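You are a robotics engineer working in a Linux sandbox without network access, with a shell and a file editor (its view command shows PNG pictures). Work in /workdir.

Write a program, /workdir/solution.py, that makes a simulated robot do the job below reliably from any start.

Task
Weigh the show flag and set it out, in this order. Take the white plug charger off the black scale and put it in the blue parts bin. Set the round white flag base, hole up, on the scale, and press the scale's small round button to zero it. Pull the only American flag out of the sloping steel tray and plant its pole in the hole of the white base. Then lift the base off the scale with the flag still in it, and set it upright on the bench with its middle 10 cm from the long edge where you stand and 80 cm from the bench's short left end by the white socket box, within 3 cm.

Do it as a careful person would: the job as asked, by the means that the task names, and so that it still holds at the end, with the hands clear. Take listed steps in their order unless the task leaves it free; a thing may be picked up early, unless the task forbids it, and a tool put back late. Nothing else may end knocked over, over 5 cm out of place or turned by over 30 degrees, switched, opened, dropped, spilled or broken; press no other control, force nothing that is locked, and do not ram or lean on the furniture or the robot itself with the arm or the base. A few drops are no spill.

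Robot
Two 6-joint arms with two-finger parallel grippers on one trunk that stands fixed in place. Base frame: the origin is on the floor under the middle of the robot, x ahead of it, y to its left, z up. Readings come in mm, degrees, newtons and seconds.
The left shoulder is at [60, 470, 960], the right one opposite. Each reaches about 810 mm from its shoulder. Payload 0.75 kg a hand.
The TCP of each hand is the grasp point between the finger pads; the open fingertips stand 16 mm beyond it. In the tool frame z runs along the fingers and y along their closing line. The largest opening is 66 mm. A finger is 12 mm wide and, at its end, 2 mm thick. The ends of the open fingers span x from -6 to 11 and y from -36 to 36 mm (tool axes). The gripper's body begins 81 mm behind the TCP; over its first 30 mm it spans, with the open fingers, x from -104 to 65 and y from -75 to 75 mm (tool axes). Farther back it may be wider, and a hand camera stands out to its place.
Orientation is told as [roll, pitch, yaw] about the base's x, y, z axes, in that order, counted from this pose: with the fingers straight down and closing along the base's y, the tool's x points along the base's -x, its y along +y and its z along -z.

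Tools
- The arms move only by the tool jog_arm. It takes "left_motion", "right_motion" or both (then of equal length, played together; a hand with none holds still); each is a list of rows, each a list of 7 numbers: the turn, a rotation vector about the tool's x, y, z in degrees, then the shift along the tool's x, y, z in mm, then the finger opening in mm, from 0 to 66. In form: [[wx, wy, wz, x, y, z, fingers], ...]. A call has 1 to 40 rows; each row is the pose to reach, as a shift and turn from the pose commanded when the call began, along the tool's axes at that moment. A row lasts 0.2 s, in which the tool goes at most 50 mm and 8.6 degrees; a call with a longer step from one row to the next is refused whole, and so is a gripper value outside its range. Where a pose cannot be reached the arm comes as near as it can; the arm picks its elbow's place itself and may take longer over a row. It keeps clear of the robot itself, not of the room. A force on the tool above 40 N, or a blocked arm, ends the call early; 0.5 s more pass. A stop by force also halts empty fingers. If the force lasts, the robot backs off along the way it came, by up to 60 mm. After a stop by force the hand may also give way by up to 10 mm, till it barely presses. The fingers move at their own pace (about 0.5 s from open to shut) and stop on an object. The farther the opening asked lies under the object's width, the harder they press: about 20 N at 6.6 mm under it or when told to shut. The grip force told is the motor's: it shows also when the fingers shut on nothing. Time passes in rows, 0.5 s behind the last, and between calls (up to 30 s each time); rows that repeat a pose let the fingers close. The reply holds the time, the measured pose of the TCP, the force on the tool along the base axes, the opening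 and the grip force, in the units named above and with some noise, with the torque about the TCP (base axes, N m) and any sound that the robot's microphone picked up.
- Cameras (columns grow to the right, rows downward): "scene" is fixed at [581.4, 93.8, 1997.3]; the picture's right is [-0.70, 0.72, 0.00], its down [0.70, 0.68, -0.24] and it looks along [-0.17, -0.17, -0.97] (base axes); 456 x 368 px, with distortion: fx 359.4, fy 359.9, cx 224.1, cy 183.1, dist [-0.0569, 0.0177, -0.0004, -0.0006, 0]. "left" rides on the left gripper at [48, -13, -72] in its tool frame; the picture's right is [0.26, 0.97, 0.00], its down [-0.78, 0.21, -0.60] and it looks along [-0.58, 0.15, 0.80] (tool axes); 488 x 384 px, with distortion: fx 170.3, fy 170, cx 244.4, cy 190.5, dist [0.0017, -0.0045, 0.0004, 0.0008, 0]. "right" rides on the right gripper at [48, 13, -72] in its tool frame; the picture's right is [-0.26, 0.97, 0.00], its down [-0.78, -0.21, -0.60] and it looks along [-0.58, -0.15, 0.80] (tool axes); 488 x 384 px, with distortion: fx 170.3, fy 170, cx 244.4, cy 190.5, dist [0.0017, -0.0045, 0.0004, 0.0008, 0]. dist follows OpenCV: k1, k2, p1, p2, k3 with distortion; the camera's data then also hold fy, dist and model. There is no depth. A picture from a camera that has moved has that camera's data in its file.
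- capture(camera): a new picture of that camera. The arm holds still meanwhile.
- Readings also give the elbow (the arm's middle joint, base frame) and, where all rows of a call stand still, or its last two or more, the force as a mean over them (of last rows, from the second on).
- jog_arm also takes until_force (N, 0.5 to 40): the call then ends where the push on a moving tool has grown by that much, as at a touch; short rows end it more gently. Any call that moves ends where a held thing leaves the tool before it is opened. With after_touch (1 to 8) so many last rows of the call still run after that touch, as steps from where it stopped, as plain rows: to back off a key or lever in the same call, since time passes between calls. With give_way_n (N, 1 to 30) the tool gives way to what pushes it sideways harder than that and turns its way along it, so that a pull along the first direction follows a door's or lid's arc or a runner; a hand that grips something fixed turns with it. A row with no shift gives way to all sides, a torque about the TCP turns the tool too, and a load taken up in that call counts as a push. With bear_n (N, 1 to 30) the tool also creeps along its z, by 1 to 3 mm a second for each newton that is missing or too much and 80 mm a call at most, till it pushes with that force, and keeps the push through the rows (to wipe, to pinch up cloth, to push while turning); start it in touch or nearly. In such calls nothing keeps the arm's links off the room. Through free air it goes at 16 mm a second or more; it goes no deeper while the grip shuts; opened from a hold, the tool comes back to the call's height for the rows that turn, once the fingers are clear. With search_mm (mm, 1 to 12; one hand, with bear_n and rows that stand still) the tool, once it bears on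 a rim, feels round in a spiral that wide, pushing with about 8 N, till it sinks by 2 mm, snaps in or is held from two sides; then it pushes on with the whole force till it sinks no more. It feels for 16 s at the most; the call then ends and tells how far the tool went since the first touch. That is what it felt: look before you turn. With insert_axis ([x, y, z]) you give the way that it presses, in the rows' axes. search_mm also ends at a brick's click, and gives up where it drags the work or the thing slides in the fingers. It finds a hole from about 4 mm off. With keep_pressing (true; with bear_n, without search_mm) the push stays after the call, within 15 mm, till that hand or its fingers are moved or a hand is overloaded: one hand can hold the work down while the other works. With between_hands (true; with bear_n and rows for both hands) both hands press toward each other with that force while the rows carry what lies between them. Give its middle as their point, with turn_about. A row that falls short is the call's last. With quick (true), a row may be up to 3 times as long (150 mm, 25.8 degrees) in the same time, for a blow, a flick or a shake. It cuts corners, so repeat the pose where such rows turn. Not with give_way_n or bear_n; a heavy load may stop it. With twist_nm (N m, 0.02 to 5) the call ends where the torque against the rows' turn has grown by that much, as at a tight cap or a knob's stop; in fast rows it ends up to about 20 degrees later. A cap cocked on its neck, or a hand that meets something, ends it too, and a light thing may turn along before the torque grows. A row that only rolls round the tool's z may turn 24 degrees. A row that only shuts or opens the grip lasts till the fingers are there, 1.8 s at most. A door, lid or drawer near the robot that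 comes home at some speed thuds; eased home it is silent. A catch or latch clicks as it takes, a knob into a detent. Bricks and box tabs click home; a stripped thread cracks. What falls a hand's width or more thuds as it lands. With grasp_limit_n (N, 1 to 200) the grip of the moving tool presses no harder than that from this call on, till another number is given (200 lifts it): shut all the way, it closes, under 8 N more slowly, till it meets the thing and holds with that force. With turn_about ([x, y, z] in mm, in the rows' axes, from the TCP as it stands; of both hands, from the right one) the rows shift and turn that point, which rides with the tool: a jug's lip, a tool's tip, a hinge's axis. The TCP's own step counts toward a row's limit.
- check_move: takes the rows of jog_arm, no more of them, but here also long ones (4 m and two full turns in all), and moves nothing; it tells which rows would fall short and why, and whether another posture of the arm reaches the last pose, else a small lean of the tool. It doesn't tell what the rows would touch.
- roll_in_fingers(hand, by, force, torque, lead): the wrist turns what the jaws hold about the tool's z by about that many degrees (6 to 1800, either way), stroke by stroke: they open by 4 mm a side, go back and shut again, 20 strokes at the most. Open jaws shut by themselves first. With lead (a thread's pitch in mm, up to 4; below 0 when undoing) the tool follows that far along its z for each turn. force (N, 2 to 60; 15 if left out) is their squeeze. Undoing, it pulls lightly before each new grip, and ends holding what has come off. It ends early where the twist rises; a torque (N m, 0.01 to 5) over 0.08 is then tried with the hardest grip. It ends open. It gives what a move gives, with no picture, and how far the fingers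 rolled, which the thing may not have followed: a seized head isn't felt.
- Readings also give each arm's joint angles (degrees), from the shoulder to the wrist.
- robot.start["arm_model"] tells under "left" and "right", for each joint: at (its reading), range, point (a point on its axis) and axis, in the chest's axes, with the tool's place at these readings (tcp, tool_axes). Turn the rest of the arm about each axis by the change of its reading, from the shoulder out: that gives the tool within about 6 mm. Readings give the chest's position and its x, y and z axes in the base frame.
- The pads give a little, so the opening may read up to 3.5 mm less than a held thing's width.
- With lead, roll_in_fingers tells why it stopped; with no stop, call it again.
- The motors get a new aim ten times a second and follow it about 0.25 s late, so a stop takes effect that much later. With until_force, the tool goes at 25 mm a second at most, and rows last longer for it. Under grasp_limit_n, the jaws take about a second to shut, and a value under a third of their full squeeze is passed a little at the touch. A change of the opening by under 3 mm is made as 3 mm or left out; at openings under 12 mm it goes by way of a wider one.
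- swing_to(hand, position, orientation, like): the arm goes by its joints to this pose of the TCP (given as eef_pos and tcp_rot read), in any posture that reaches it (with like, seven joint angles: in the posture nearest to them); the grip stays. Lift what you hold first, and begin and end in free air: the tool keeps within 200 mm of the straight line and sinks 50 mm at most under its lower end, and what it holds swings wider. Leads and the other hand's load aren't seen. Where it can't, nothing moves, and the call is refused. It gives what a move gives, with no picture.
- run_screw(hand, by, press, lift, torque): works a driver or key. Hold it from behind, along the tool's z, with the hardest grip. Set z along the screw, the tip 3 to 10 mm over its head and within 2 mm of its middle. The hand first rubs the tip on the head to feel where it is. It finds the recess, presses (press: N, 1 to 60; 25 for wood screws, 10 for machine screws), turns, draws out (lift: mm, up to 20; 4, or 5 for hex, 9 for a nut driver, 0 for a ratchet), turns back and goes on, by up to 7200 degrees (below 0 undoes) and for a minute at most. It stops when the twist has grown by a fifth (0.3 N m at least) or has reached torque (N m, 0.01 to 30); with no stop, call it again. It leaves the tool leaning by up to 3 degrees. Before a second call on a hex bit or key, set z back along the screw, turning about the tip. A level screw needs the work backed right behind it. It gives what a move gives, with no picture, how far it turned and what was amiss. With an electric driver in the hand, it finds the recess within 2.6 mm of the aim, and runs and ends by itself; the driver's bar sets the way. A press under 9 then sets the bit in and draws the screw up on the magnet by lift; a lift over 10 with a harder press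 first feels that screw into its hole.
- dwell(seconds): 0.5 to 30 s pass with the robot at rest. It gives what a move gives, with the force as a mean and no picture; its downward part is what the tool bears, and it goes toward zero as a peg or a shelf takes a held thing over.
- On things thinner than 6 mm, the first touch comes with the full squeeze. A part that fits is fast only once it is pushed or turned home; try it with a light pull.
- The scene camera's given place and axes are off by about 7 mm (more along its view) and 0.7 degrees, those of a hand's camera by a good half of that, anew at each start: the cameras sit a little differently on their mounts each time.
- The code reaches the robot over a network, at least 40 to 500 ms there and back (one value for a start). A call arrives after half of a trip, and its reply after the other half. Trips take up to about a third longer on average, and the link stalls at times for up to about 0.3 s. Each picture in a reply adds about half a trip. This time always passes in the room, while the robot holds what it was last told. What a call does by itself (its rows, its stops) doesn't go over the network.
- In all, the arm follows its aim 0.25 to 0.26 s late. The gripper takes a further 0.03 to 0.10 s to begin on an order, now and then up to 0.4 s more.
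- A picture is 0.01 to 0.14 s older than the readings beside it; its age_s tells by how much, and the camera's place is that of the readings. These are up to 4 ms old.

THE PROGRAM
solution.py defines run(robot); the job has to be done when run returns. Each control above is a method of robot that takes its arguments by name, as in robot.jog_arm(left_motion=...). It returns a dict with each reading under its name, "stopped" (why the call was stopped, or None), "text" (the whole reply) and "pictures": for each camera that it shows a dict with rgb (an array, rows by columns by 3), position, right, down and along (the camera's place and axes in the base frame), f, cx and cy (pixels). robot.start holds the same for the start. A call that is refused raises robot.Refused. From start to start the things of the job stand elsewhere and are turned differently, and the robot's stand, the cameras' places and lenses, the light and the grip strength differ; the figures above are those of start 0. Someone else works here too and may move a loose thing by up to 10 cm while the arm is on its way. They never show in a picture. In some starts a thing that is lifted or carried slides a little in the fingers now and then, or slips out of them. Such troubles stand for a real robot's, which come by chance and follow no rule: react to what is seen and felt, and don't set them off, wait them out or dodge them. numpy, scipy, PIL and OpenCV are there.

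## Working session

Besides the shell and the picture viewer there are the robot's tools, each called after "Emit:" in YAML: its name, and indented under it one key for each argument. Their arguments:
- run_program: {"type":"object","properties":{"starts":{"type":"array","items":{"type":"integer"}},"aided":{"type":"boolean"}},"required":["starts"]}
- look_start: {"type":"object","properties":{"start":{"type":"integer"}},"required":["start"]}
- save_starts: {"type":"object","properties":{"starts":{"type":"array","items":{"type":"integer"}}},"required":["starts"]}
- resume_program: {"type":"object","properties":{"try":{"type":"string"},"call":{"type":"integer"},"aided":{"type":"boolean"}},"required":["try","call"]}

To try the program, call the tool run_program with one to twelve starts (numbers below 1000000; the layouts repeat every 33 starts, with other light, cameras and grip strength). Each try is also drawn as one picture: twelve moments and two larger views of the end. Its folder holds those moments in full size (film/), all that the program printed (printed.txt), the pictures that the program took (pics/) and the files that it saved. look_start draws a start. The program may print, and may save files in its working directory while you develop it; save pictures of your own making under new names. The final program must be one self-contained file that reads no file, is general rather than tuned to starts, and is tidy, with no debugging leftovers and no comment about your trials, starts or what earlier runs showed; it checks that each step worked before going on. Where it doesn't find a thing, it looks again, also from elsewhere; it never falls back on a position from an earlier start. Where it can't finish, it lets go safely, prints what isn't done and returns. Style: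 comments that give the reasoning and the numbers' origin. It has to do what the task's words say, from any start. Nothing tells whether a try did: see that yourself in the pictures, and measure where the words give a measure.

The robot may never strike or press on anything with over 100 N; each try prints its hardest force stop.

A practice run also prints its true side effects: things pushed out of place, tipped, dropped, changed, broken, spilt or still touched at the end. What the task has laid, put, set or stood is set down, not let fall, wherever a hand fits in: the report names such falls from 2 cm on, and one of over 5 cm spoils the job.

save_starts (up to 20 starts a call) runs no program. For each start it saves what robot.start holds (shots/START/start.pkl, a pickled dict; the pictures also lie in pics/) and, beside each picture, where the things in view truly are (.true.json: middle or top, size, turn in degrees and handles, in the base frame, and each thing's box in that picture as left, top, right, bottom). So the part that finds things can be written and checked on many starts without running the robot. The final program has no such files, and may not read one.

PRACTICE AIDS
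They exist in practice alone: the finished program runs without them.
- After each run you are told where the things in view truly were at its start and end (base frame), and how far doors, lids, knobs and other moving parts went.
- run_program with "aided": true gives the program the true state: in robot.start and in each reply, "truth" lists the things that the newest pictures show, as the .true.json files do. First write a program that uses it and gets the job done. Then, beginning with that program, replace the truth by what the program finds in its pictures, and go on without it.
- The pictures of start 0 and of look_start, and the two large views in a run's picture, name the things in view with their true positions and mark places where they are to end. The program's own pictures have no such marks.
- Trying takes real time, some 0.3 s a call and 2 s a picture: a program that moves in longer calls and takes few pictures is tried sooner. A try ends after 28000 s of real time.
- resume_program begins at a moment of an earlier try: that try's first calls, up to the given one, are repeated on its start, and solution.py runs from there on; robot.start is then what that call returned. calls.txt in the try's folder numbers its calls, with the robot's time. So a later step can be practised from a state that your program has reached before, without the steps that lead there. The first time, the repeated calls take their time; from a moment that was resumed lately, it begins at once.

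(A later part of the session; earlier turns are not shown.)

```bash
cd /workdir && cat src/35_find.py src/40_calib.py
```

```text
# ---------------------------------------------------------------------------------------------
# Finding the things by their outlines
# ---------------------------------------------------------------------------------------------

def slab(length, width, rounding, *heights, middle=0.0):
    """Points round a rectangle with rounded corners (or a circle), at each of these heights."""
    angles = np.radians(np.arange(7.5, 360, 15))
    ring = np.c_[np.cos(angles), np.sin(angles)]
    ring = rounding * ring + np.sign(ring) * (np.array([length, width]) / 2 - rounding) + [middle, 0]
    return np.vstack([np.c_[ring, np.full(len(ring), float(z))] for z in heights])


@dataclass
class Appearance:
    """What tells a thing from its surroundings in a picture."""

    tone: object        # the quality of colour in which it differs from them
    parts: list         # convex parts, the whole first: their points, and +1 if they are higher in tone, 0 if either way
    face: float         # the height of the outline that is seen from straight above
    yaws: np.ndarray    # the ways it may be turned
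    slack: float = 0.5  # how well its edges keep to the outline


APPEARANCES = {
    # The scale is black, but where it mirrors a lamp it is lighter than the bench. Its rim is bevelled.
    "scale": Appearance(lightness, [(np.vstack([slab(222, 172, 20, 3), slab(217, 167, 20, SCALE_HEIGHT)]), 0),
                                    (slab(25, 61, 1, SCALE_HEIGHT, middle=DISPLAY[0]), 1)],
                        SCALE_HEIGHT, np.arange(-60, 61, 3), 1.5),
    "charger": Appearance(lightness, [(slab(42, 36, 5, 3, 23), 1)], 23, np.arange(0, 180, 10)),
    "base": Appearance(lightness, [(slab(71, 71, 35.5, 4.5), 1)], 4.5, np.zeros(1)),
    "bin": Appearance(blueness, [(np.vstack([slab(140, 90, 2, 0), slab(146, 98, 6, 64)]), 1)], 64, np.arange(0, 180, 3)),
}


def silhouette(points, eye, count):
    """Even steps round the outline of a convex part as an eye sees it, and the outward directions."""
    nearest = np.clip(eye, points.min(0), points.max(0)) - eye      # looking this way, all of it lies ahead
    axes = np.linalg.svd([nearest])[2]
    rays = (points - eye) @ axes.T
    corners = points[cv2.convexHull(np.float32(rays[:, 1:] / rays[:, :1]), returnPoints=False)[:, 0]]
    sides = np.roll(corners, -1, 0) - corners
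    lengths = np.linalg.norm(sides, axis=1)
    marks = (np.arange(count) + 0.5) / count * lengths.sum()
    k = np.searchsorted(np.cumsum(lengths), marks)
    spots = corners[k] + sides[k] * (1 - (np.cumsum(lengths)[k] - marks) / lengths[k])[:, None]
    outward = unit(np.cross(sides[k], spots - eye))
    return spots, outward * np.sign((outward * (spots - points.mean(0))).sum(1))[:, None]


def pixel_size(view, points):
    """How many mm of a level surface one pixel covers there, in the worse direction."""
    rays = points - view.eye
    return (rays * rays).sum(-1) / np.maximum(-rays[..., 2], 1) / view.focal[0]


def likely_poses(look, views, area, floor, count=4):
    """The places within an area where the edges seen from above best follow the thing's outline."""
    step = 2.5
    reach = int(max(np.linalg.norm(points[:, :2], axis=1).max() for points, _ in look.parts) / step) + 2
    grid = level_grid(*(np.array(area) + [-reach * step, reach * step]), floor + look.face, step)
    edges, weights = 0, 1e-3
    for view in views:
        slope = np.array(np.gradient(cv2.GaussianBlur(look.tone(view.look_up(grid)), (5, 5), 1)))
        weight = np.isfinite(slope).all(0) / (4 + pixel_size(view, grid) ** 2)
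        edges = edges + np.nan_to_num(slope / (np.hypot(*slope) + 0.04)) * weight      # any clear edge counts alike
        weights = weights + weight
    scores = []
    for yaw in look.yaws:
        kernel = np.zeros((2, 2 * reach + 1, 2 * reach + 1))
        for points, sign in look.parts:
            spots, outward = silhouette(apply(turn("z", yaw), points), 5000 * UP, 60)
            for (i, j), normal in zip(np.round(spots[:, :2] / step).astype(int) + reach, outward[:, :2]):
                kernel[:, i, j] -= (sign or -1) * normal
        scores.append(sum(cv2.filter2D(edges[k] / weights, -1, kernel[k]) for k in (0, 1))[reach:-reach, reach:-reach])
    best = np.max(scores, 0)
    peaks = np.argwhere(best == maximum_filter(best, 9))
    return [shift([*grid[i + reach, j + reach, :2], floor]) @ turn("z", look.yaws[np.argmax([s[i, j] for s in scores])])
            for i, j in sorted(peaks, key=lambda ij: -best[tuple(ij)])[:count]]


def likely_leans(views, scale, count=3):
    """The same for a base that has been dropped, and rests aslant with its disc across the scale's edge."""
    edge, outward = silhouette(slab(217, 167, 20, SCALE_HEIGHT), 5000 * UP, 180)
    poses = np.vstack([scale @ shift(edge) @ swivel(np.degrees(np.arcsin(SCALE_HEIGHT / slope)) * np.cross(UP, outward))
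                       @ shift((slope - 35.5) * outward) for slope in range(36, 72, 3)])
    inner, outer = (apply(poses, slab(width, width, width / 2, 4.5)) for width in (65, 79))
    steps = np.array([lightness(view.look_up(inner) - view.look_up(outer)) for view in views])
    return list(poses[np.argsort(-np.nan_to_num(np.clip(steps, 0, 0.5)).sum((0, 2)))[:count]])


def edge_offsets(view, tone, pose, points, sign, search):
    """Looks across a convex part's outline for its edge, up to search mm to either side.

    Returns rows of a point on the outline, the outward direction, how far out the edge was found
    (NaN if not at all) and the size of a pixel there; none for what the view does not show.
    """
    spots, outward = silhouette(points, pos(inverse(pose) @ view.pose), 48 if np.ptp(points) < 100 else 96)
    spots, outward = apply(pose, spots), outward @ pose[:3, :3].T
    size = 1 / np.linalg.norm(view.project(spots + outward)[0] - view.project(spots)[0], axis=1)
    across = np.arange(-1, 1.001, 1 / 16) * (search + 2 * size[:, None])
    samples = spots[:, None] + across[..., None] * outward[:, None]
    drop = (tone(view.look_up(samples - 0.7 * size[:, None, None] * outward[:, None]))
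            - tone(view.look_up(samples + 0.7 * size[:, None, None] * outward[:, None])))
    seen = np.isfinite(drop[:, 10:-10]).all(1) & (size < 5)
    drop = np.nan_to_num(sign * drop if sign else np.abs(drop))
    # Of several edges the nearer one is preferred; its place is the middle of the drop's peak.
    peak = np.argmax(np.minimum(drop, 0.5 + 0.1 * drop) * np.hanning(45)[6:-6], axis=1)[:, None]
    height, place = np.take_along_axis(drop, peak, 1), np.take_along_axis(across, peak, 1)
    mass = np.maximum(drop - height / 2, 1e-9) * (np.abs(across - place) < 2 * size[:, None]) + 1e-12
    offset = np.where(height[:, 0] > 0.06, (mass * across).sum(1) / mass.sum(1), np.nan)
    return np.c_[spots, outward, offset, size][seen]


def robust_fit(effect, offset, noise, stiffness, search):
    """The change that explains most offsets (NaN for none), and each one's miss in units of its noise."""
    change = np.zeros(len(stiffness))
    for spread in np.geomspace(2 * search, 1.5, 6):
        miss = np.nan_to_num((offset - effect @ change) / noise, nan=1e9)
        weight = 1 / noise ** 2 / (1 + (miss / spread) ** 2) ** 2
        change = np.linalg.solve(effect.T @ (effect * weight[:, None]) + np.diag(stiffness),
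                                 effect.T @ (weight * np.nan_to_num(offset)))
    return change, miss


def fit_outline(look, views, pose, searches=(6, 3, 1.5)):
    """Shifts and turns a thing on its support till its outlines lie on edges in the sharpest views.

    Also tells the share of the outline that then does, for its worst part; NaN if too little is in sight.
    """
    views = sorted((view for view in views if view.sees(apply(pose, look.parts[0][0])).mean() > 0.1),
                   key=lambda view: pixel_size(view, pos(pose)))[:8]
    for search in searches:
        parts = [np.vstack([np.zeros((0, 8))] + [edge_offsets(view, look.tone, pose, *part, search) for view in views])
                 for part in look.parts]
        if len(parts[0]) < 20:
            return pose, np.nan
        parts = [part for part in parts if len(part) >= 20]
        spots, outward, offset, size = (np.vstack(parts)[:, k] for k in (slice(0, 3), slice(3, 6), 6, 7))
        # Unknowns: x, y, the turn (as mm at 50 mm), and how far blur and bloom widen every outline.
        effect = np.c_[outward[:, :2], np.cross(spots - pos(pose), outward)[:, 2] / 50, size]
        noise = np.hypot(look.slack, 0.4 * size)
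        change, miss = robust_fit(effect, offset, noise, [0.1, 0.1, 1, 5], search)
        pose = shift([*change[:2], 0]) @ pose @ turn("z", np.degrees(change[2] / 50) * (len(look.yaws) > 1))
    owner = np.repeat(np.arange(len(parts)), [len(part) for part in parts])
    return pose, (np.bincount(owner, (np.abs(miss) < 1.5) / noise ** 2) / np.bincount(owner, 1 / noise ** 2)).min()


def trim_bench(views, bench):
    """The bench's corner to about 2 mm, from its thin white edging in steep views; or None."""
    offsets = np.arange(-60, 61.0)
    corner = []
    for across, along, span in ((0, 1, (-900, -20)), (1, 0, (20, 730))):
        points = np.zeros((60, len(offsets), 3))
        points[..., across], points[..., along] = offsets, np.linspace(*span, 60)[:, None]
        points = apply(bench, points)
        profile = np.zeros(len(offsets))
        for view in views:
            light = lightness(view.look_up(points))
            ridge = light - np.maximum(np.roll(light, 7, 1), np.roll(light, -7, 1))
            profile += np.nan_to_num(np.clip(ridge, 0, 0.5) * (pixel_size(view, points) < 5)).sum(0)
        best = 8 + int(np.argmax(profile[8:-8]))
        if profile[best] < 1 + 2 * np.median(profile):
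            return None
        corner.append(offsets[best])
    return bench @ shift([corner[0] + 6, corner[1] - 6, 0])     # the top begins inside the edging


def white_area(view, grid):
    """How many cells of a 1 mm grid in the blue bin show a white thing, leaving aside parts under 21 mm wide."""
    colours = view.look_up(grid)
    blue, light = blueness(colours), lightness(colours)
    white = (blue < np.nanmedian(blue) - 0.25) & (light > np.nanmedian(light))
    return cv2.morphologyEx(np.uint8(white), cv2.MORPH_OPEN, cv2.getStructuringElement(cv2.MORPH_ELLIPSE, (21, 21))).sum()


def zero_likeness(view, scale):
    """How well the scale's display matches "0 g": the correlation with a ring that has nothing before it.

    The writing is centred, so with more digits none of them stands at this place.
    """
    display = replace(APPEARANCES["scale"], parts=APPEARANCES["scale"].parts[1:], slack=0.5)
    refined, share = fit_outline(display, [view], scale)
    scale, step, play = refined if share > 0.5 else scale, 0.5, 5
    grid = level_grid((-9.5, 12.5), (-1, 25), 0, step)
    ring = np.abs(np.hypot((grid[..., 0] - 1.5) / 6.3, (grid[..., 1] - 8) / 3.8) - 1) < 0.24
    model = cv2.GaussianBlur(np.float32(ring), (0, 0), 1.5)[play:-play, play:-play]
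    light = lightness(view.sample(view.log_rgb, view.project(apply(scale @ shift(DISPLAY), grid))[0], 0.0))
    return cv2.matchTemplate(-light, model, cv2.TM_CCOEFF_NORMED).max()


def best_line(scores, shares, slant):
    """The straight line down an image that gathers the highest score, and that score.

    shares tells how far down each row lies, from 0 to 1. The line is given as each row's column,
    counted from the middle; from end to end it crosses slant columns at most.
    """
    limit = scores.shape[1] // 2
    ends = np.array([pair for pair in itertools.product(range(-limit, limit + 1), repeat=2)
                     if abs(pair[0] - pair[1]) <= slant])
    columns = ends[:, :1] * (1 - shares) + ends[:, 1:] * shares
    totals = np.nan_to_num(scores)[np.arange(len(scores)), np.round(columns).astype(int) + limit].mean(1)
    return columns[totals >= totals.max() - 0.02 * np.ptp(totals)].mean(0), totals.max()


def pole_and_sides(view, points, across):
    """The colours at a two-dimensional array of points, and just beside a pole there on either side."""
    beside = POLE_WIDTH / 2 + 2 * np.linalg.norm(points - view.eye, axis=-1, keepdims=True) / view.focal[0]
    return [view.look_up(points + k * beside * across) for k in (0, -1, 1)]


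def sight_pole(view, flag, span, search):
    """Where a view shows the bare pole between two heights, within search mm of its expected place.

    Returns the direction across the pole in that view and two points on it, or None.
    """
    heights = np.arange(*span, 2.0)
    heights = heights[view.sees(apply(flag, heights[:, None] * UP))]
    if len(heights) < 6:
        return None
    spine, shares = apply(flag, heights[:, None] * UP), (heights - heights[0]) / np.ptp(heights)
    across = unit(np.cross(flag[:3, 2], spine[0] - view.eye))

    def strip(step, limit):
        return spine[:, None] + np.arange(-limit, limit + 1)[:, None] * step * across

    # First roughly, as yellower and mostly lighter than what is beside it; then finely by its two edges.
    middle, *sides = pole_and_sides(view, strip(0.7, int(search / 0.7)), across)
    contrast = yellowness(middle - sides) + 0.2 * np.clip(lightness(middle - sides), 0, 0.5)
    columns, share = best_line(np.clip(contrast.min(0) / 0.14, 0, 1), shares, 0.2 * np.ptp(heights))
    if share < 0.42:        # chance lines score about 0.1, and seldom over 0.3
        return None
    spine = spine + 0.7 * columns[:, None] * across
    points, half_pixel = strip(0.08, 15), 0.6 * view.project(spine[0])[1] / view.focal[0] * across
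    edges = [np.linalg.norm(view.look_up(points + rim + half_pixel) - view.look_up(points + rim - half_pixel), axis=-1)
             for rim in (POLE_WIDTH / 2 * across, -POLE_WIDTH / 2 * across)]
    columns, _ = best_line(sum(edge / (edge.max(1, keepdims=True) + 0.1) for edge in edges), shares, np.ptp(heights))
    return across, (spine + 0.08 * columns[:, None] * across)[[0, -1]]


def fit_pole(views, flag, span, search, lean):
    """The flag's pose from views of its pole, and the number of views that show it.

    It is expected within search mm and about lean degrees; what the views leave open stays as it was.
    """
    for reach in (search, 3):
        sightings = [seen for view in views if (seen := sight_pole(view, flag, span, reach))]
        # Unknowns: the sideways shift at the span's two ends, in the flag's own x and y.
        # A sighting is good to 0.4 mm, which sets the weight of what was expected.
        expected = np.array([[1, 1] / np.float64(search), [1, -1] / np.radians(lean * np.diff(span))])
        effect, offset = [0.4 * np.kron(expected, np.eye(2))], [np.zeros(4)]
        for across, points in sightings:
            across, points = across @ flag[:3, :3], apply(inverse(flag), points)
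            share = (points[:, 2:] - span[0]) / (span[1] - span[0])
            effect.append(np.c_[(1 - share) * across[:2], share * across[:2]])
            offset.append(points @ across)
        shifts = np.linalg.lstsq(np.vstack(effect), np.concatenate(offset), rcond=None)[0]
        low, high = np.c_[shifts.reshape(2, 2), span]
        flag = flag @ shift(low) @ swivel(np.degrees(np.cross(UP, unit(high - low)))) @ shift(-span[0] * UP)
    return flag, len(sightings)


def fit_hub(view, base):
    """Shifts the base across a view till its outlines lie on edges; tells the share of them that then do.

    Those of disc, hub and hole all count, since glare may wash out any of them.
    """
    across = unit(np.cross(UP, pos(base) - view.eye))
    parts = ((slab(71, 71, 35.5, 0, 6), 1), (np.vstack([slab(26, 26, 13, 7), slab(19, 19, 9.5, HUB_HEIGHT)]), 0),
             (slab(HOLE_WIDTH, HOLE_WIDTH, HOLE_WIDTH / 2, HUB_HEIGHT), -1))
    for search in (6, 2, 1):
        edges = [edge_offsets(view, brightness, base, points, sign, search) for points, sign in parts]
        owner = np.repeat(np.eye(3), [len(part) for part in edges], 0)
        outward, offset, size = (np.vstack(edges)[:, k] for k in (slice(3, 6), 6, 7))
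        # Unknowns: the shift sideways and upward, and how far blur and bloom widen each outline.
        effect = np.c_[outward @ across, outward[:, 2], owner * size[:, None]]
        noise = np.hypot(0.15, 0.3 * size) * (owner @ [1.5, 1, 2])
        change, miss = robust_fit(effect, offset, noise, [0.01, 0.01, 3, 3, 3], 2 * search)
        base = shift(change[0] * across + change[1] * UP) @ base
    shares = owner.T @ (np.abs(miss) < 1.5) / np.maximum(owner.sum(0), 12)
    return base, shares @ [0.4, 0.4, 0.2]       # any dark speck passes for the hole


def sight_hub(view, base):
    """The ray from the camera to the middle of the hub's top, if that is within 10 mm of its place; or None."""
    across = unit(np.cross(UP, pos(base) - view.eye))
    base, share = max((fit_hub(view, shift(aside * across) @ base) for aside in (0, -5, 5)), key=lambda fit: fit[1])
    return pos(base) + HUB_HEIGHT * UP - view.eye if share > 0.42 else None     # false fits stay under 0.4


def has_tipped(view, base, tool):
    """Whether a held base has tipped between the fingers: its disc then stands out much better at another angle."""
    pivot, angles, contrasts = tool @ shift([4, 0, 9]), np.arange(-40, 61, 4), []
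    for pose in pivot @ turn("y", angles) @ inverse(pivot) @ base:
        spots, outward = silhouette(slab(71, 71, 35.5, 0, 6), pos(inverse(pose) @ view.pose), 60)
        inner, outer = lightness(view.look_up(np.array([apply(pose, spots + k * outward) for k in (-3, 3)])))
        contrasts.append(np.nan_to_num(np.clip(2 * (inner - outer), -1, 1)).mean())
    return max(contrasts) > np.compress(np.abs(angles) <= 8, contrasts).max() + 0.25    # glare makes up to 0.15


def foot_height(view, flag):
    """How far up the flag's own axis a view shows the pole to begin, or NaN.

    From there on the colour is more like the pole's, as seen just above, than like that beside it.
    """
    heights = np.arange(-40, 30, 0.5)
    sight = unit(pos(flag) - view.eye)
    across = unit(np.cross(flag[:3, 2], sight))
    points = apply(flag, heights[:, None] * UP)[:, None] + np.outer([-0.8, 0, 0.8], across)
    middle, one, other = (np.stack([3 * yellowness(colours), blueness(colours), 0.7 * lightness(colours)], -1).mean(1)
                          for colours in pole_and_sides(view, points, across))
    seen = np.flatnonzero(np.isfinite(middle + one + other).all(1))
    if len(seen) < 40:
        return np.nan
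    unlike_pole = np.linalg.norm(middle - np.median(middle[seen[-24:]], 0), axis=1)
    unlike_sides = np.minimum(*(np.linalg.norm(middle - side, axis=1) for side in (one, other)))
    evidence = ((unlike_sides - unlike_pole) / (unlike_sides + unlike_pole + 0.1))[seen]
    start = int(np.argmax(np.cumsum(evidence[::-1])[::-1]))
    if start < 6 or evidence[start:].mean() < 0.2:
        return np.nan
    steepness = abs(sight @ flag[:3, 2])        # seen aslant, the round end seems to reach farther
    return heights[seen[start]] + 0.7 * POLE_WIDTH / 2 * steepness / np.sqrt(1 - steepness ** 2)


# ---------------------------------------------------------------------------------------------
# Calibration: the motors' zeros are off by up to a few degrees, and the cameras sit a little askew
# ---------------------------------------------------------------------------------------------

class Calibration:
    """The errors of the joints' zeros and of the cameras' mounts, found from overlapping pictures."""

    # Per arm: six joints, then its camera's turn and shift. Last the scene camera's turn and shift.
    # The spreads follow the robot's description.
    SPREAD = np.r_[np.tile([0.7, 0.4, 0.4, 3, 3, 3, 0.35, 0.35, 0.35, 3, 3, 6], 2), [0.7] * 3, 7, 7, 15]

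    def __init__(self):
        self.errors = np.zeros(len(self.SPREAD))

    def joint_errors(self, side, errors=None):
        return (self.errors if errors is None else errors)[12 * SIDES.index(side):][:6]

    def camera_poses(self, views, errors=None):
        errors = self.errors if errors is None else errors
        poses = np.array([view.told_pose for view in views])
        for camera, start in (("left", 6), ("right", 18), ("scene", 24)):
            own = [k for k, view in enumerate(views) if view.camera == camera]
            if own and camera in SIDES:
                joints = np.array([views[k].joints for k in own])
                true = tool_at(camera, joints + self.joint_errors(camera, errors))
                poses[own] = true @ inverse(tool_at(camera, joints)) @ poses[own]
            poses[own] = poses[own] @ shift(errors[start + 3:start + 6]) @ swivel(errors[start:start + 3])
        return poses

    def place(self, views):
        for view, pose in zip(views, self.camera_poses(views)):
            view.pose = pose

    def solve(self, views, bench):
        """Fits the errors to the views; tells how far, in mm, the views then still disagree."""
        x, y = pos(bench)[:2]
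        area = (x - 40, x + 620), (y - 1180, y - 150)
        pairs = self._match_corners(views, area)
        if len(pairs) < 60:
            return np.inf
        for scale in (10, 3, 1):
            self._fit(views, lambda poses: self._ray_misses(poses, pairs), scale)
        misses = np.abs(self._ray_misses(self.camera_poses(views), pairs))
        good = pairs[misses < 3]
        for search in (6, 3):
            marks = self._match_grain(views, area, search)
            self._fit(views, lambda poses: np.r_[0.5 * self._ray_misses(poses, good),
                                                 self._mark_misses(poses, marks)], 1)
        return np.median(np.abs(self._ray_misses(self.camera_poses(views), pairs)))

    def _fit(self, views, misses, scale):
        def residuals(errors):
            miss = misses(self.camera_poses(views, errors)) / scale
            return np.r_[np.sign(miss) * np.sqrt(np.log1p(miss * miss)), errors / self.SPREAD]  # Cauchy's loss

        self.errors = least_squares(residuals, self.errors, x_scale=self.SPREAD, max_nfev=25).x
        self.place(views)

    @staticmethod
    def _match_corners(views, area):
        """SIFT features that two views share: rows of both views' numbers and both bearings.

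        Seen as from above, all views have one scale and heading, which makes matching easy.
        """
        step = 1.5
        grid = level_grid(*area, BENCH_TOP + 15, step)
        sift, found = cv2.SIFT_create(contrastThreshold=0.02), []
        for view in views:
            grey = view.sample(cv2.cvtColor(view.rgb, cv2.COLOR_RGB2GRAY), view.project(grid)[0], 0)
            keys, codes = sift.detectAndCompute(grey, cv2.erode(np.uint8(view.sees(grid)), np.ones((9, 9))))
            points = np.array([grid[0, 0] + [key.pt[1] * step, key.pt[0] * step, 0] for key in keys])
            found.append((points, np.array([key.angle for key in keys]), codes))
        pairs = []
        for a, b in itertools.combinations(range(len(views)), 2):
            (points_a, angles_a, codes_a), (points_b, angles_b, codes_b) = found[a], found[b]
            if min(len(points_a), len(points_b)) < 3:
                continue
            for best, second in cv2.BFMatcher().knnMatch(codes_a, codes_b, k=2):
                i, j = best.queryIdx, best.trainIdx
                if (best.distance < 0.7 * second.distance and abs(wrap(angles_a[i] - angles_b[j])) < 25
                        and np.linalg.norm(points_a[i] - points_b[j]) < 90):
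                    pairs.append([a, b, *views[a].bearings(points_a[i]), *views[b].bearings(points_b[j])])
        return np.array(pairs)

    @staticmethod
    def _ray_misses(poses, pairs):
        """By how much the two rays to each shared feature miss each other."""
        a, b = poses[pairs[:, 0].astype(int)], poses[pairs[:, 1].astype(int)]
        across = np.cross(np.einsum("nij,nj->ni", a[:, :3, :3], pairs[:, 2:5]),
                          np.einsum("nij,nj->ni", b[:, :3, :3], pairs[:, 5:8]))
        return ((pos(b) - pos(a)) * across).sum(1) / np.maximum(np.linalg.norm(across, axis=1), 0.15)

    @staticmethod
    def _match_grain(views, area, search):
        """Patches of the bench top's faint mottle in several views: patch number, view, bearing.

        They are known to lie at the bench's height, which the features on other things are not.
        """
        step, half = 1.5, 14
        grid = level_grid(*area, BENCH_TOP, step)
        grains, bare, sharpness = [], [], []
        for view in views:
            colours = view.look_up(grid)
            blur = np.linalg.norm(grid - view.eye, axis=-1) ** 2 / (view.eye[2] - BENCH_TOP)
            plain = bare_bench(colours) & (blur < 750)
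            weight = cv2.erode(np.uint8(plain), np.ones((5, 5))).astype(np.float32)
            light = np.nan_to_num(lightness(colours)) * weight
            fine, coarse = (cv2.GaussianBlur(light, (0, 0), s) / (cv2.GaussianBlur(weight, (0, 0), s) + 1e-4)
                            for s in (1.3, 7))
            grains.append((fine - coarse) * weight)
            bare.append(cv2.blur(weight, (2 * half + 5,) * 2) > 0.97)
            sharpness.append(-blur)
        marks, edge = [], half + search + 1
        places = itertools.product(range(edge, grid.shape[0] - edge, 18), range(edge, grid.shape[1] - edge, 18))
        for number, (i, j) in enumerate(places):
            seen = [k for k in range(len(views)) if bare[k][i, j]]
            if len(seen) < 2:
                continue
            model = grains[max(seen, key=lambda k: sharpness[k][i, j])][i - half:i + half + 1, j - half:j + half + 1]
            for k in seen:
                fit = cv2.matchTemplate(grains[k][i - edge:i + edge + 1, j - edge:j + edge + 1], model,
                                        cv2.TM_CCOEFF_NORMED)
                a, b = np.unravel_index(fit.argmax(), fit.shape)
                if fit[a, b] > 0.6 and min(a, b) > 0 and max(a, b) < len(fit) - 1:
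                    offset = np.array([summit(fit[:, b], a), summit(fit[a], b), search + 1]) - search - 1
                    marks.append([number, k, *views[k].bearings(grid[i, j] + step * offset)])
        return np.reshape(marks, (-1, 5))

    @staticmethod
    def _mark_misses(poses, marks):
        """How far each view puts a patch from where the views put it on average."""
        cameras, numbers = poses[marks[:, 1].astype(int)], marks[:, 0].astype(int)
        rays = np.einsum("nij,nj->ni", cameras[:, :3, :3], marks[:, 2:])
        spots = pos(cameras) + rays * (BENCH_TOP - pos(cameras)[:, 2:]) / rays[:, 2:]
        counts = np.bincount(numbers)[numbers]
        return np.concatenate([spots[:, k] - np.bincount(numbers, spots[:, k])[numbers] / counts for k in (0, 1)])


def summit(values, index):
    """Where the parabola through a peak of sampled values and its two neighbours has its top."""
    before, top, after = values[index - 1:index + 2]
    return index + 0.5 * (before - after) / min(before - 2 * top + after, -1e-9)


def bare_bench(colours):
    """Which cells of a picture from above show nothing but the bench's top, its commonest colour."""
    light, blue = (cv2.GaussianBlur(image, (0, 0), 1.2) for image in (lightness(colours), blueness(colours)))
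    slope = np.hypot(*np.gradient(light))
    smooth = slope < 0.02
    if not smooth.any():
        return smooth
    brown = smooth & (blue < np.percentile(blue[smooth], 40) + 0.1)
    return smooth & (np.abs(light - np.median(light[brown])) < 0.45) & (np.abs(blue - np.median(blue[brown])) < 0.08)
```

```bash
cd /workdir && cat src/50_arm.py src/70_cell.py
```

```text
# ---------------------------------------------------------------------------------------------
# Driving one arm
# ---------------------------------------------------------------------------------------------

WIDE = 66.0                                     # the fingers' largest opening
FAST, GENTLE, SLOW = 40.0, 22.0, 7.0            # top speeds in mm per row; jog_arm allows 50


class Arm:
    """Moves an arm along planned joint angles in spite of its sag and friction.

    All poses and angles that pass in and out are true ones; only the rows sent are the motors'.
    """

    def __init__(self, side, link):
        self.side, self.link = side, link
        self.gap = min(self.width, WIDE)                    # as last ordered
        self.command = read_pose(link.reply, side)          # rows count from here
        self.command_known = False
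        self.lag_trim = np.zeros((2, 6))

    @property
    def errors(self):
        return self.link.calibration.joint_errors(self.side)

    @property
    def told_joints(self):
        """From the told pose, which is finer than the told angles, unless that is ambiguous."""
        rough = read_joints(self.link.reply, self.side)
        fine = joints_for(self.side, read_pose(self.link.reply, self.side))
        return fine if np.abs(fine - rough).max() < 4 else rough

    @property
    def joints(self):
        return self.told_joints + self.errors

    @property
    def pose(self):
        return tool_at(self.side, self.joints)

    @property
    def width(self):
        return self.link.reply[self.side + "_finger_gap"]

    def lag_band(self, joints):
        """How far each joint rests from its command after turning forward, and after turning back.

        Measured by stepping each joint to and fro. The shoulder's figure grows with the arm's
        overhang; lag_trim holds what the moves of this run add to the figures.
        """
        elbow, wrist, _ = links(self.side, joints)
        overhang = sum(np.linalg.norm((point - SHOULDER[self.side])[:2]) for point in (elbow, wrist)) / 2
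        band = np.array([[-0.17, 0.4, 0.15, -0.2, -0.2, -0.3],
                         [0.17, 0.83 + 0.0041 * overhang, 0.95, 0.2, 0.4, 0.3]]) + self.lag_trim
        return band[0], np.maximum(band[1], band[0])

    def sync(self):
        """At the start and after a stop the command is unknown: orders the present pose outright."""
        if self.command_known:
            return
        joints = self.told_joints
        joints = joints - np.mean(self.lag_band(joints), 0)
        self.command = tool_at(self.side, joints)
        angles = Rotation.from_matrix((self.command @ aim(0, 0))[:3, :3]).as_euler("xyz", degrees=True)
        self.link.call("swing_to", hand=self.side, position=pos(self.command).tolist(), orientation=angles.tolist(),
                       like=np.insert(joints * SENSE[self.side], 2, 0).tolist())
        self.command_known = True

    def send(self, commands, **options):
        """Plays commanded poses as rows, with more rows put in where a step would be too long."""
        poses = [self.command]
        for pose in commands:
            step = inverse(poses[-1]) @ pose
            count = int(max(np.linalg.norm(pos(step)) / 48, np.linalg.norm(turn_of(step)) / 8.2)) + 1
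            poses.extend(blend(poses[-1], pose, np.arange(1, count + 1) / count))
        for first in range(1, len(poses), 40):
            steps = inverse(self.command) @ np.array(poses[first:first + 40])
            rows = np.c_[turn_of(steps), pos(steps), np.full(len(steps), self.gap)]
            reply = self.link.call("jog_arm", **{self.side + "_motion": rows.tolist()}, **options)
            self.command = self.command @ steps[-1]
            trouble = next((words for words in reply if "out of reach" in words or "leant" in words), reply["stopped"])
            if trouble:
                self.command_known = False
                raise Setback(f"{self.side} arm: {trouble}")

    def follow(self, leg, speed, learn=False):
        """Goes from where the arm is along a leg of joint angles.

        With the elbow under some 45 degrees, friction alone can read as 40 N and stop the arm.
        Each new try then gets it a degree or two farther.
        """
        for tries in itertools.count(1):
            try:
                return self._play(leg, speed, learn)
            except Setback as stop:
                if tries == 6 or "force" not in str(stop) or self.joints[2] > 50:
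                    raise
                leg = leg[np.argmin(np.linalg.norm((leg[:-1] - self.joints) * JOINT_LEVER, axis=1)):]

    def _play(self, leg, speed, learn):
        """Sends a leg as rows that ease in and out, and that lead each joint by its lag."""
        self.sync()
        leg = np.vstack([self.joints, leg[1:]]) - self.errors
        tools = tool_at(self.side, leg)
        steps = inverse(tools[:-1]) @ tools[1:]
        travel = np.max([np.linalg.norm(pos(steps), axis=1), 6 * np.linalg.norm(turn_of(steps), axis=1),
                         4 * np.abs(np.diff(leg, axis=0)).max(1)], 0)
        travel *= np.interp(leg[1:, 2], [36, 55], [2.2, 1])     # stretched, friction reads as a large force
        along = np.r_[0, np.cumsum(travel + 1e-6)]
        count = int(max(1.6 * along[-1] / speed, np.sqrt(along[-1] / 2))) + 1
        marks = along[-1] * (1 - np.cos(np.pi * np.arange(count + 1) / count)) / 2
        wanted = np.array([np.interp(marks, along, angles) for angles in leg.T]).T
        # A joint that turns round stands still until its command has crossed the band of lag, so
        # the command crosses it within the first tenth of a degree.
        lag = np.nan_to_num(leg[0] - joints_for(self.side, self.command))
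        commands = []
        for before, joints in zip(wanted, wanted[1:]):
            low, high = self.lag_band(joints)
            change = joints - before
            lag = np.where(change > 0, np.maximum(lag - 20 * change, np.minimum(low, lag + 20 * change)),
                           np.minimum(lag - 20 * change, np.maximum(high, lag + 20 * change)))
            commands.append(joints - lag)
        self.send(tool_at(self.side, np.array(commands)))
        if learn:
            at_edge = np.abs(np.array([low, high]) - lag) < 0.02
            gain = np.array([0.5, 0.6, 0.6, 0.2, 0.4, 0.2])     # the roll joints read noisily
            self.lag_trim = np.clip(self.lag_trim + at_edge * gain * (self.told_joints - wanted[-1]), -1, 1)

    def glide(self, pose, speed=SLOW, learn=False):
        """Takes the tool straight to a pose."""
        leg = joints_for(self.side, blend(self.pose, pose, np.linspace(0, 1, 25)))
        if not np.isfinite(leg).all() or np.abs(np.diff(leg, axis=0)).max() > 25:
            raise Setback(f"the {self.side} arm has no straight way to {pos(pose).round()}")
        self.follow(leg, speed, learn)

    def settle(self, pose, within=1.5, speed=SLOW):
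        """The same, and corrects what the readings then show to be missing."""
        for _ in range(4):
            self.glide(pose, speed, learn=True)
            if np.linalg.norm(pos(self.pose) - pos(pose)) < within:
                break

    def rest(self):
        """Takes the lead off the joints. With it, friction lets them creep on by some mm in ten seconds."""
        self.sync()
        joints = self.told_joints
        self.send([tool_at(self.side, joints - np.mean(self.lag_band(joints), 0))])

    def press(self, force, back):
        """Pushes straight down till it bears with a force, then rises by back."""
        self.sync()
        down = -UP @ self.command[:3, :3]
        try:
            self.send([self.command] * 12, bear_n=force, insert_axis=down.tolist())
            self.send([raised(self.command, back * k / 4) for k in range(1, 5)])
        finally:
            self.command_known = False      # the robot has shifted it to make the force

    def fingers(self, gap, **options):
        self.sync()
        self.gap = float(np.clip(gap, 0, WIDE))
        self.send([self.command], **options)


class Link:
    """The calls to the robot, with its latest readings and the calibration that corrects them."""

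    def __init__(self, robot):
        self.robot, self.reply, self.calibration = robot, robot.start, Calibration()
        self.clicks = 0         # how many the microphone has picked up

    def call(self, name, **arguments):
        try:
            self.reply = getattr(self.robot, name)(**arguments)
        except self.robot.Refused as refusal:
            raise Setback(f"{name} was refused: {refusal}") from None
        self.clicks += "click" in str(self.reply.get("heard"))
        return self.reply

    def view(self, camera):
        view = View(camera, self.robot.capture(camera=camera)["pictures"][camera], self.reply)
        self.calibration.place([view])
        return view


# ---------------------------------------------------------------------------------------------
# The robot in its room: safe moves and looks
# ---------------------------------------------------------------------------------------------

# The share of an outline that lies on edges is 0.6 to 0.9 for the thing itself, and for chance
# clutter mostly under 0.3.
GOOD_FIT, POOR_FIT = 0.5, 0.3


def combos(*axes):
    """All combinations of the values on these axes, as one flat array per axis."""
    return [values.ravel() for values in np.meshgrid(*axes, indexing="ij")]


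def cheapest(costs):
    """The index of the least cost in an array of any shape."""
    return np.unravel_index(np.argmin(costs), np.shape(costs))


def pointing(target, azimuth, tilt, distance, roll=0.0):
    """Tool poses that point at a target, which the hand's camera then sees just clear of the fingers."""
    distance = np.asarray(distance, float)
    return shift(target) @ aim(azimuth, tilt, roll) @ shift(np.stack([0 * distance - 8, 0 * distance, -distance], -1))


class Cell:
    """Both arms, and what is known of the things around them."""

    def __init__(self, robot):
        self.link = Link(robot)
        self.arms = {side: Arm(side, self.link) for side in SIDES}
        self.bench = None
        self.things = {}                                # name: pose, of what stands free
        self.held = {side: {} for side in SIDES}        # name: pose in the tool's axes
        self.lost = set()                               # things whose noted pose is only a guess
        self.setbacks = 0                               # in the present step
        self.tight = False                              # whether an arm may pass close over the tray
        self.rng = np.random.default_rng(0)

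    def varied(self, costs):
        """After a setback chance has a say in each choice, so that a plan that failed is not just repeated."""
        return costs + self.rng.uniform(0, 0.5 * self.setbacks, np.shape(costs))

    def space(self, side, without=(), gap=None, planning=False):
        """The obstacles for an arm; when planning ahead, without its load and the other arm."""
        boxes = furniture_boxes(self.bench, self.tight)
        for name, pose in self.things.items():
            if name not in without:
                boxes += thing_boxes(name, pose)
        if "scale" not in self.things:
            # Until the things are found, the tray's place is rough too, and the flag stands in it.
            boxes += [box(self.bench, (-40, 400), (-1000, -150), (0, 70)),
                      box(self.bench @ TRAY, (-125, 25), (-110, 25), (0, 260))]
        gap = self.arms[side].width if gap is None else gap
        if planning:
            return Space(side, gap, boxes)
        other = self.arms[OTHER[side]]
        return Space(side, gap, boxes, arm_balls(other.side, other.joints, other.width, self.load(other.side)),
                     self.load(side))

    def load(self, side, names=THING_BALLS):
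        return np.vstack([NO_BALLS] + [moved_balls(pose, THING_BALLS[name])
                                       for name, pose in self.held[side].items() if name in names])

    def holder(self, name):
        return next((side for side in SIDES if name in self.held[side]), None)

    def attach(self, side, names):
        for name in names:
            self.held[side][name] = inverse(self.arms[side].pose) @ self.things.pop(name)

    def detach(self, side):
        """Notes that a hand has let go. The charger or the base then stands level on the bench or the scale."""
        poses, self.held[side] = {name: self.arms[side].pose @ pose for name, pose in self.held[side].items()}, {}
        landing = np.eye(4)
        for name in {"charger", "base"} & set(poses):
            pose = poses[name]
            floor = BENCH_TOP + SCALE_HEIGHT * self.on_scale(pos(pose))
            landing = shift([*pos(pose)[:2], floor]) @ turn("z", bearing(pose[:3, 0])) @ inverse(pose)
        self.things.update({name: landing @ pose for name, pose in poses.items()})

    # Moves

    def travel(self, side, pose, margins=(22, 15, 9), speed=FAST):
        """Takes a hand to a pose by any free way, with the widest margin that leaves one."""
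        arm = self.arms[side]
        start, goal = np.clip(arm.joints, JOINT_LOW, JOINT_HIGH), joints_for(side, pose)
        for margin in margins:
            legs = joint_path(self.space(side), start, goal, margin)
            if legs:
                for leg in legs:
                    arm.follow(leg, speed if margin == margins[0] else GENTLE)
                return
        raise Setback(f"the {side} arm finds no free way to {pos(pose).round()}")

    def carry(self, side, pose):
        """The same with what it holds kept upright, and as low as the things in the way allow.

        Should it slip, it then lands on its underside. The base with the flag goes slowly, or the
        hand would run on into the pole.
        """
        arm, held = self.arms[side], self.held[side]
        start = tool_at(side, np.clip(arm.joints, JOINT_LOW + 0.3, JOINT_HIGH - 0.3))
        for headroom, margin in ((10, 14), (70, 14), (70, 7), (200, 7)):
            legs = upright_path(self.space(side), start, pose, margin, max(start[2, 3], pose[2, 3]) + headroom)
            if legs:
                for leg in legs:
                    arm.follow(leg, 1.3 * SLOW if "base" in held and "pole" in held else GENTLE)
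                return
        if "base" in held:
            raise Setback(f"the {side} arm finds no way to carry the base to {pos(pose).round()}")
        self.travel(side, pose, speed=GENTLE)

    def park(self, side):
        """Folds an arm up above its shoulder, turned a little outward, away from the other's work."""
        joints = np.array([10 if side == "left" else -10, -38, 95, 0, 100, 0])
        if np.abs(self.arms[side].joints - joints).max() > 6:
            self.travel(side, tool_at(side, joints), (35, 24, 14, 8))

    # Looks

    def view(self, camera):
        view = self.link.view(camera)
        for side in SIDES:
            view.hide_balls(moved_balls(self.arms[side].pose, self.load(side, ("charger", "base"))), 3)
        if camera == "scene" and "cloth" in self.things:
            view.hide_balls(moved_balls(self.things["cloth"], THING_BALLS["cloth"]))
        return view

    def eye(self, side):
        return apply(self.arms[side].pose, [CAMERA_BALL[side][:3]])[0]

    def viewpoints(self, side, target, distance, tilts, size, unlike, reserved):
        """Poses with a free sight of a place, the best first, and their costs.

        They lie at about that distance and, if there is room, in other directions than the eyes given.
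        They also keep clear of the reserved balls, where the other arm is going to be.
        """
        azimuth, tilt, far, roll = combos(np.arange(-180, 180, 15), tilts, distance * np.array([1, 1.3, 1.7, 2.2, 3]),
                                          [0, -60, 60, 180])
        poses = pointing(target, azimuth, tilt, far, roll)
        eyes = apply(poses, [CAMERA_BALL[side][:3]])[:, 0]
        space = self.space(side)
        space.balls = np.vstack([space.balls, reserved - [0, 0, 0, 10]])
        cost = self.varied(space.strain(poses, 25) + 2 * np.log(far / distance) + np.abs(roll) / 300)
        for eye in unlike:
            cost += 6 * (unit((eyes - target)[:, :2]) @ unit((eye - target)[:2])) ** 2
        return ((poses[k], cost[k]) for k in np.argsort(cost)[:np.isfinite(cost).sum()]
                if space.in_sight(eyes[k], target, size))

    def go_look(self, sides, target, distance=110.0, tilts=(0, 15, 30, 45), size=60.0, unlike=(), reserved=NO_BALLS):
        """Points whichever of these hands gets the best view at a place, and tells which."""
        best = [(*first, side) for side in sides
                if (first := next(self.viewpoints(side, target, distance, tilts, size, unlike, reserved), None))]
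        if not best:
            raise Setback(f"no hand can get a look at {np.round(target)}")
        pose, _, side = min(best, key=lambda option: option[1])
        self.travel(side, pose, (25, 17, 9))
        return side

    def look_at(self, *arguments, **options):
        return self.view(self.go_look(*arguments, **options))

    def survey_poses(self, side, count):
        """Poses that look at the bench's front strip, with the wrist bent in many different ways."""
        tries, rng = 4000, self.rng
        spots = apply(self.bench, rng.uniform([60, -860, 0], [380, -400, 0], (tries, 3)))
        distance = rng.uniform(130, 380, tries)
        poses = pointing(spots, bearing(spots - SHOULDER[side]) + rng.uniform(-70, 70, tries),
                         rng.uniform(-15, 50, tries), distance, rng.uniform(-150, 150, tries))
        joints = joints_for(side, poses)
        free = self.space(side, planning=True).clearance(joints) > 55
        free &= ((joints > [-80, -35, 48, -110, 25, -150]) & (joints < [80, 70, 145, 110, 115, 150])).all(1)
        if free.sum() < count:
            raise Setback(f"the {side} hand has too few places to look from")
        poses, joints, worth = poses[free], joints[free], distance[free] ** -0.7
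        spread = joints / [25, 30, 50, 45, 30, 70]
        chosen = [int(np.argmax(worth))]
        while len(chosen) < count:
            chosen.append(int(np.argmax(cdist(spread, spread[chosen]).min(1) * worth)))
        tour, here = [], self.arms[side].joints
        while chosen:
            chosen.sort(key=lambda k: -np.linalg.norm((joints[k] - here) * JOINT_LEVER))
            tour.append(chosen.pop())
            here = joints[tour[-1]]
        return poses[tour]

    # Keeping track of the things

    def on_scale(self, point):
        return "scale" in self.things and (np.abs(apply(inverse(self.things["scale"]), [point])[0, :2]) < [108, 84]).all()

    def relocate(self, name, pose):
        """Notes a thing's new pose; what stands on the scale or in the base has gone with it."""
        old = self.things.get(name, pose)
        if name == "base":
            pose = pose @ turn("z", bearing((inverse(pose) @ old)[:3, 0]))      # pictures don't tell its heading
        riders = [rider for rider, place in self.things.items() if rider in THING_BALLS and (
            name == "scale" and self.on_scale(pos(place)) or name == "base" and np.linalg.norm(pos(place) - pos(old)) < 15)]
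        self.things.update({rider: pose @ inverse(old) @ self.things[rider] for rider in riders})
        self.things[name] = pose
        self.lost.discard(name)

    def search(self, name, views, middle, reach):
        """Looks for a thing near a place, on the bench or on the scale; tells whether it was found."""
        look, area = APPEARANCES[name], middle[:2, None] + np.outer(np.broadcast_to(reach, 2), [-1, 1])
        floors = (0.0, SCALE_HEIGHT) if name in THING_BALLS else (0.0,)
        guesses = [pose for floor in floors for pose in likely_poses(look, views, area, BENCH_TOP + floor)
                   if len(floors) == 1 or self.on_scale(pos(pose)) == (floor > 0)]
        if name == "base" and name in self.lost:
            guesses += likely_leans(views, self.things["scale"])
        fits = [fit for guess in guesses if (fit := fit_outline(look, views, guess))[1] >= GOOD_FIT]
        if fits:
            self.relocate(name, max(fits, key=lambda fit: fit[1])[0])
        return bool(fits)

    def refit(self, name, views):
        """Tells whether the views show a thing where it was last known, and if so refines its pose."""
        pose, share = fit_outline(APPEARANCES[name], views, self.things[name])
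        if share >= GOOD_FIT:
            self.relocate(name, pose)
        return share >= GOOD_FIT

    def is_missing(self, name, view):
        return fit_outline(APPEARANCES[name], [view], self.things[name])[1] < POOR_FIT

    def watch(self):
        """Someone may move things at any time: looks for those that the scene camera misses at their place."""
        scene = self.view("scene")
        for name in APPEARANCES:
            if name in self.things and (name in self.lost or self.is_missing(name, scene)):
                self.look_for(name)

    def look_for(self, name):
        """Finds a thing within 130 mm of where it was last known, with new looks from changing directions."""
        sides = [side for side in SIDES if not self.held[side]]
        self.lost.add(name)
        print('   look_for', name)  # DEV
        views = []
        for distance in (110, 110, 200, 300):
            views.append(self.look_at(sides, pos(self.things[name]), distance, size=90, unlike=[v.eye for v in views]))
            if self.refit(name, views[-1:]) or len(views) > 1 and self.search(name, views, pos(self.things[name]), 130):
                return
        raise Setback(f"the {name} is not to be seen")

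    def make_sure(self, side, name):
        """With a hand poised at a thing, tells the small move that its pose needs; a setback if it is a large one."""
        arm, planned = self.arms[side], self.things[name]
        poised, own, scene = arm.pose, self.view(side), self.view("scene")
        if self.is_missing(name, scene) or not (self.refit(name, [own]) or self.refit(name, [scene])):
            self.look_for(name)         # glare or the hand itself may only have hidden it
        change = inverse(planned) @ self.things[name]
        if np.linalg.norm(pos(change)) > 10 or np.linalg.norm(turn_of(change)) > 10:
            raise Setback(f"the {name} has been moved")
        if not self.held[OTHER[side]]:
            self.park(OTHER[side])
        if np.linalg.norm(pos(arm.pose) - pos(poised)) > 5:
            self.travel(side, poised)
        return self.things[name] @ inverse(planned)
```

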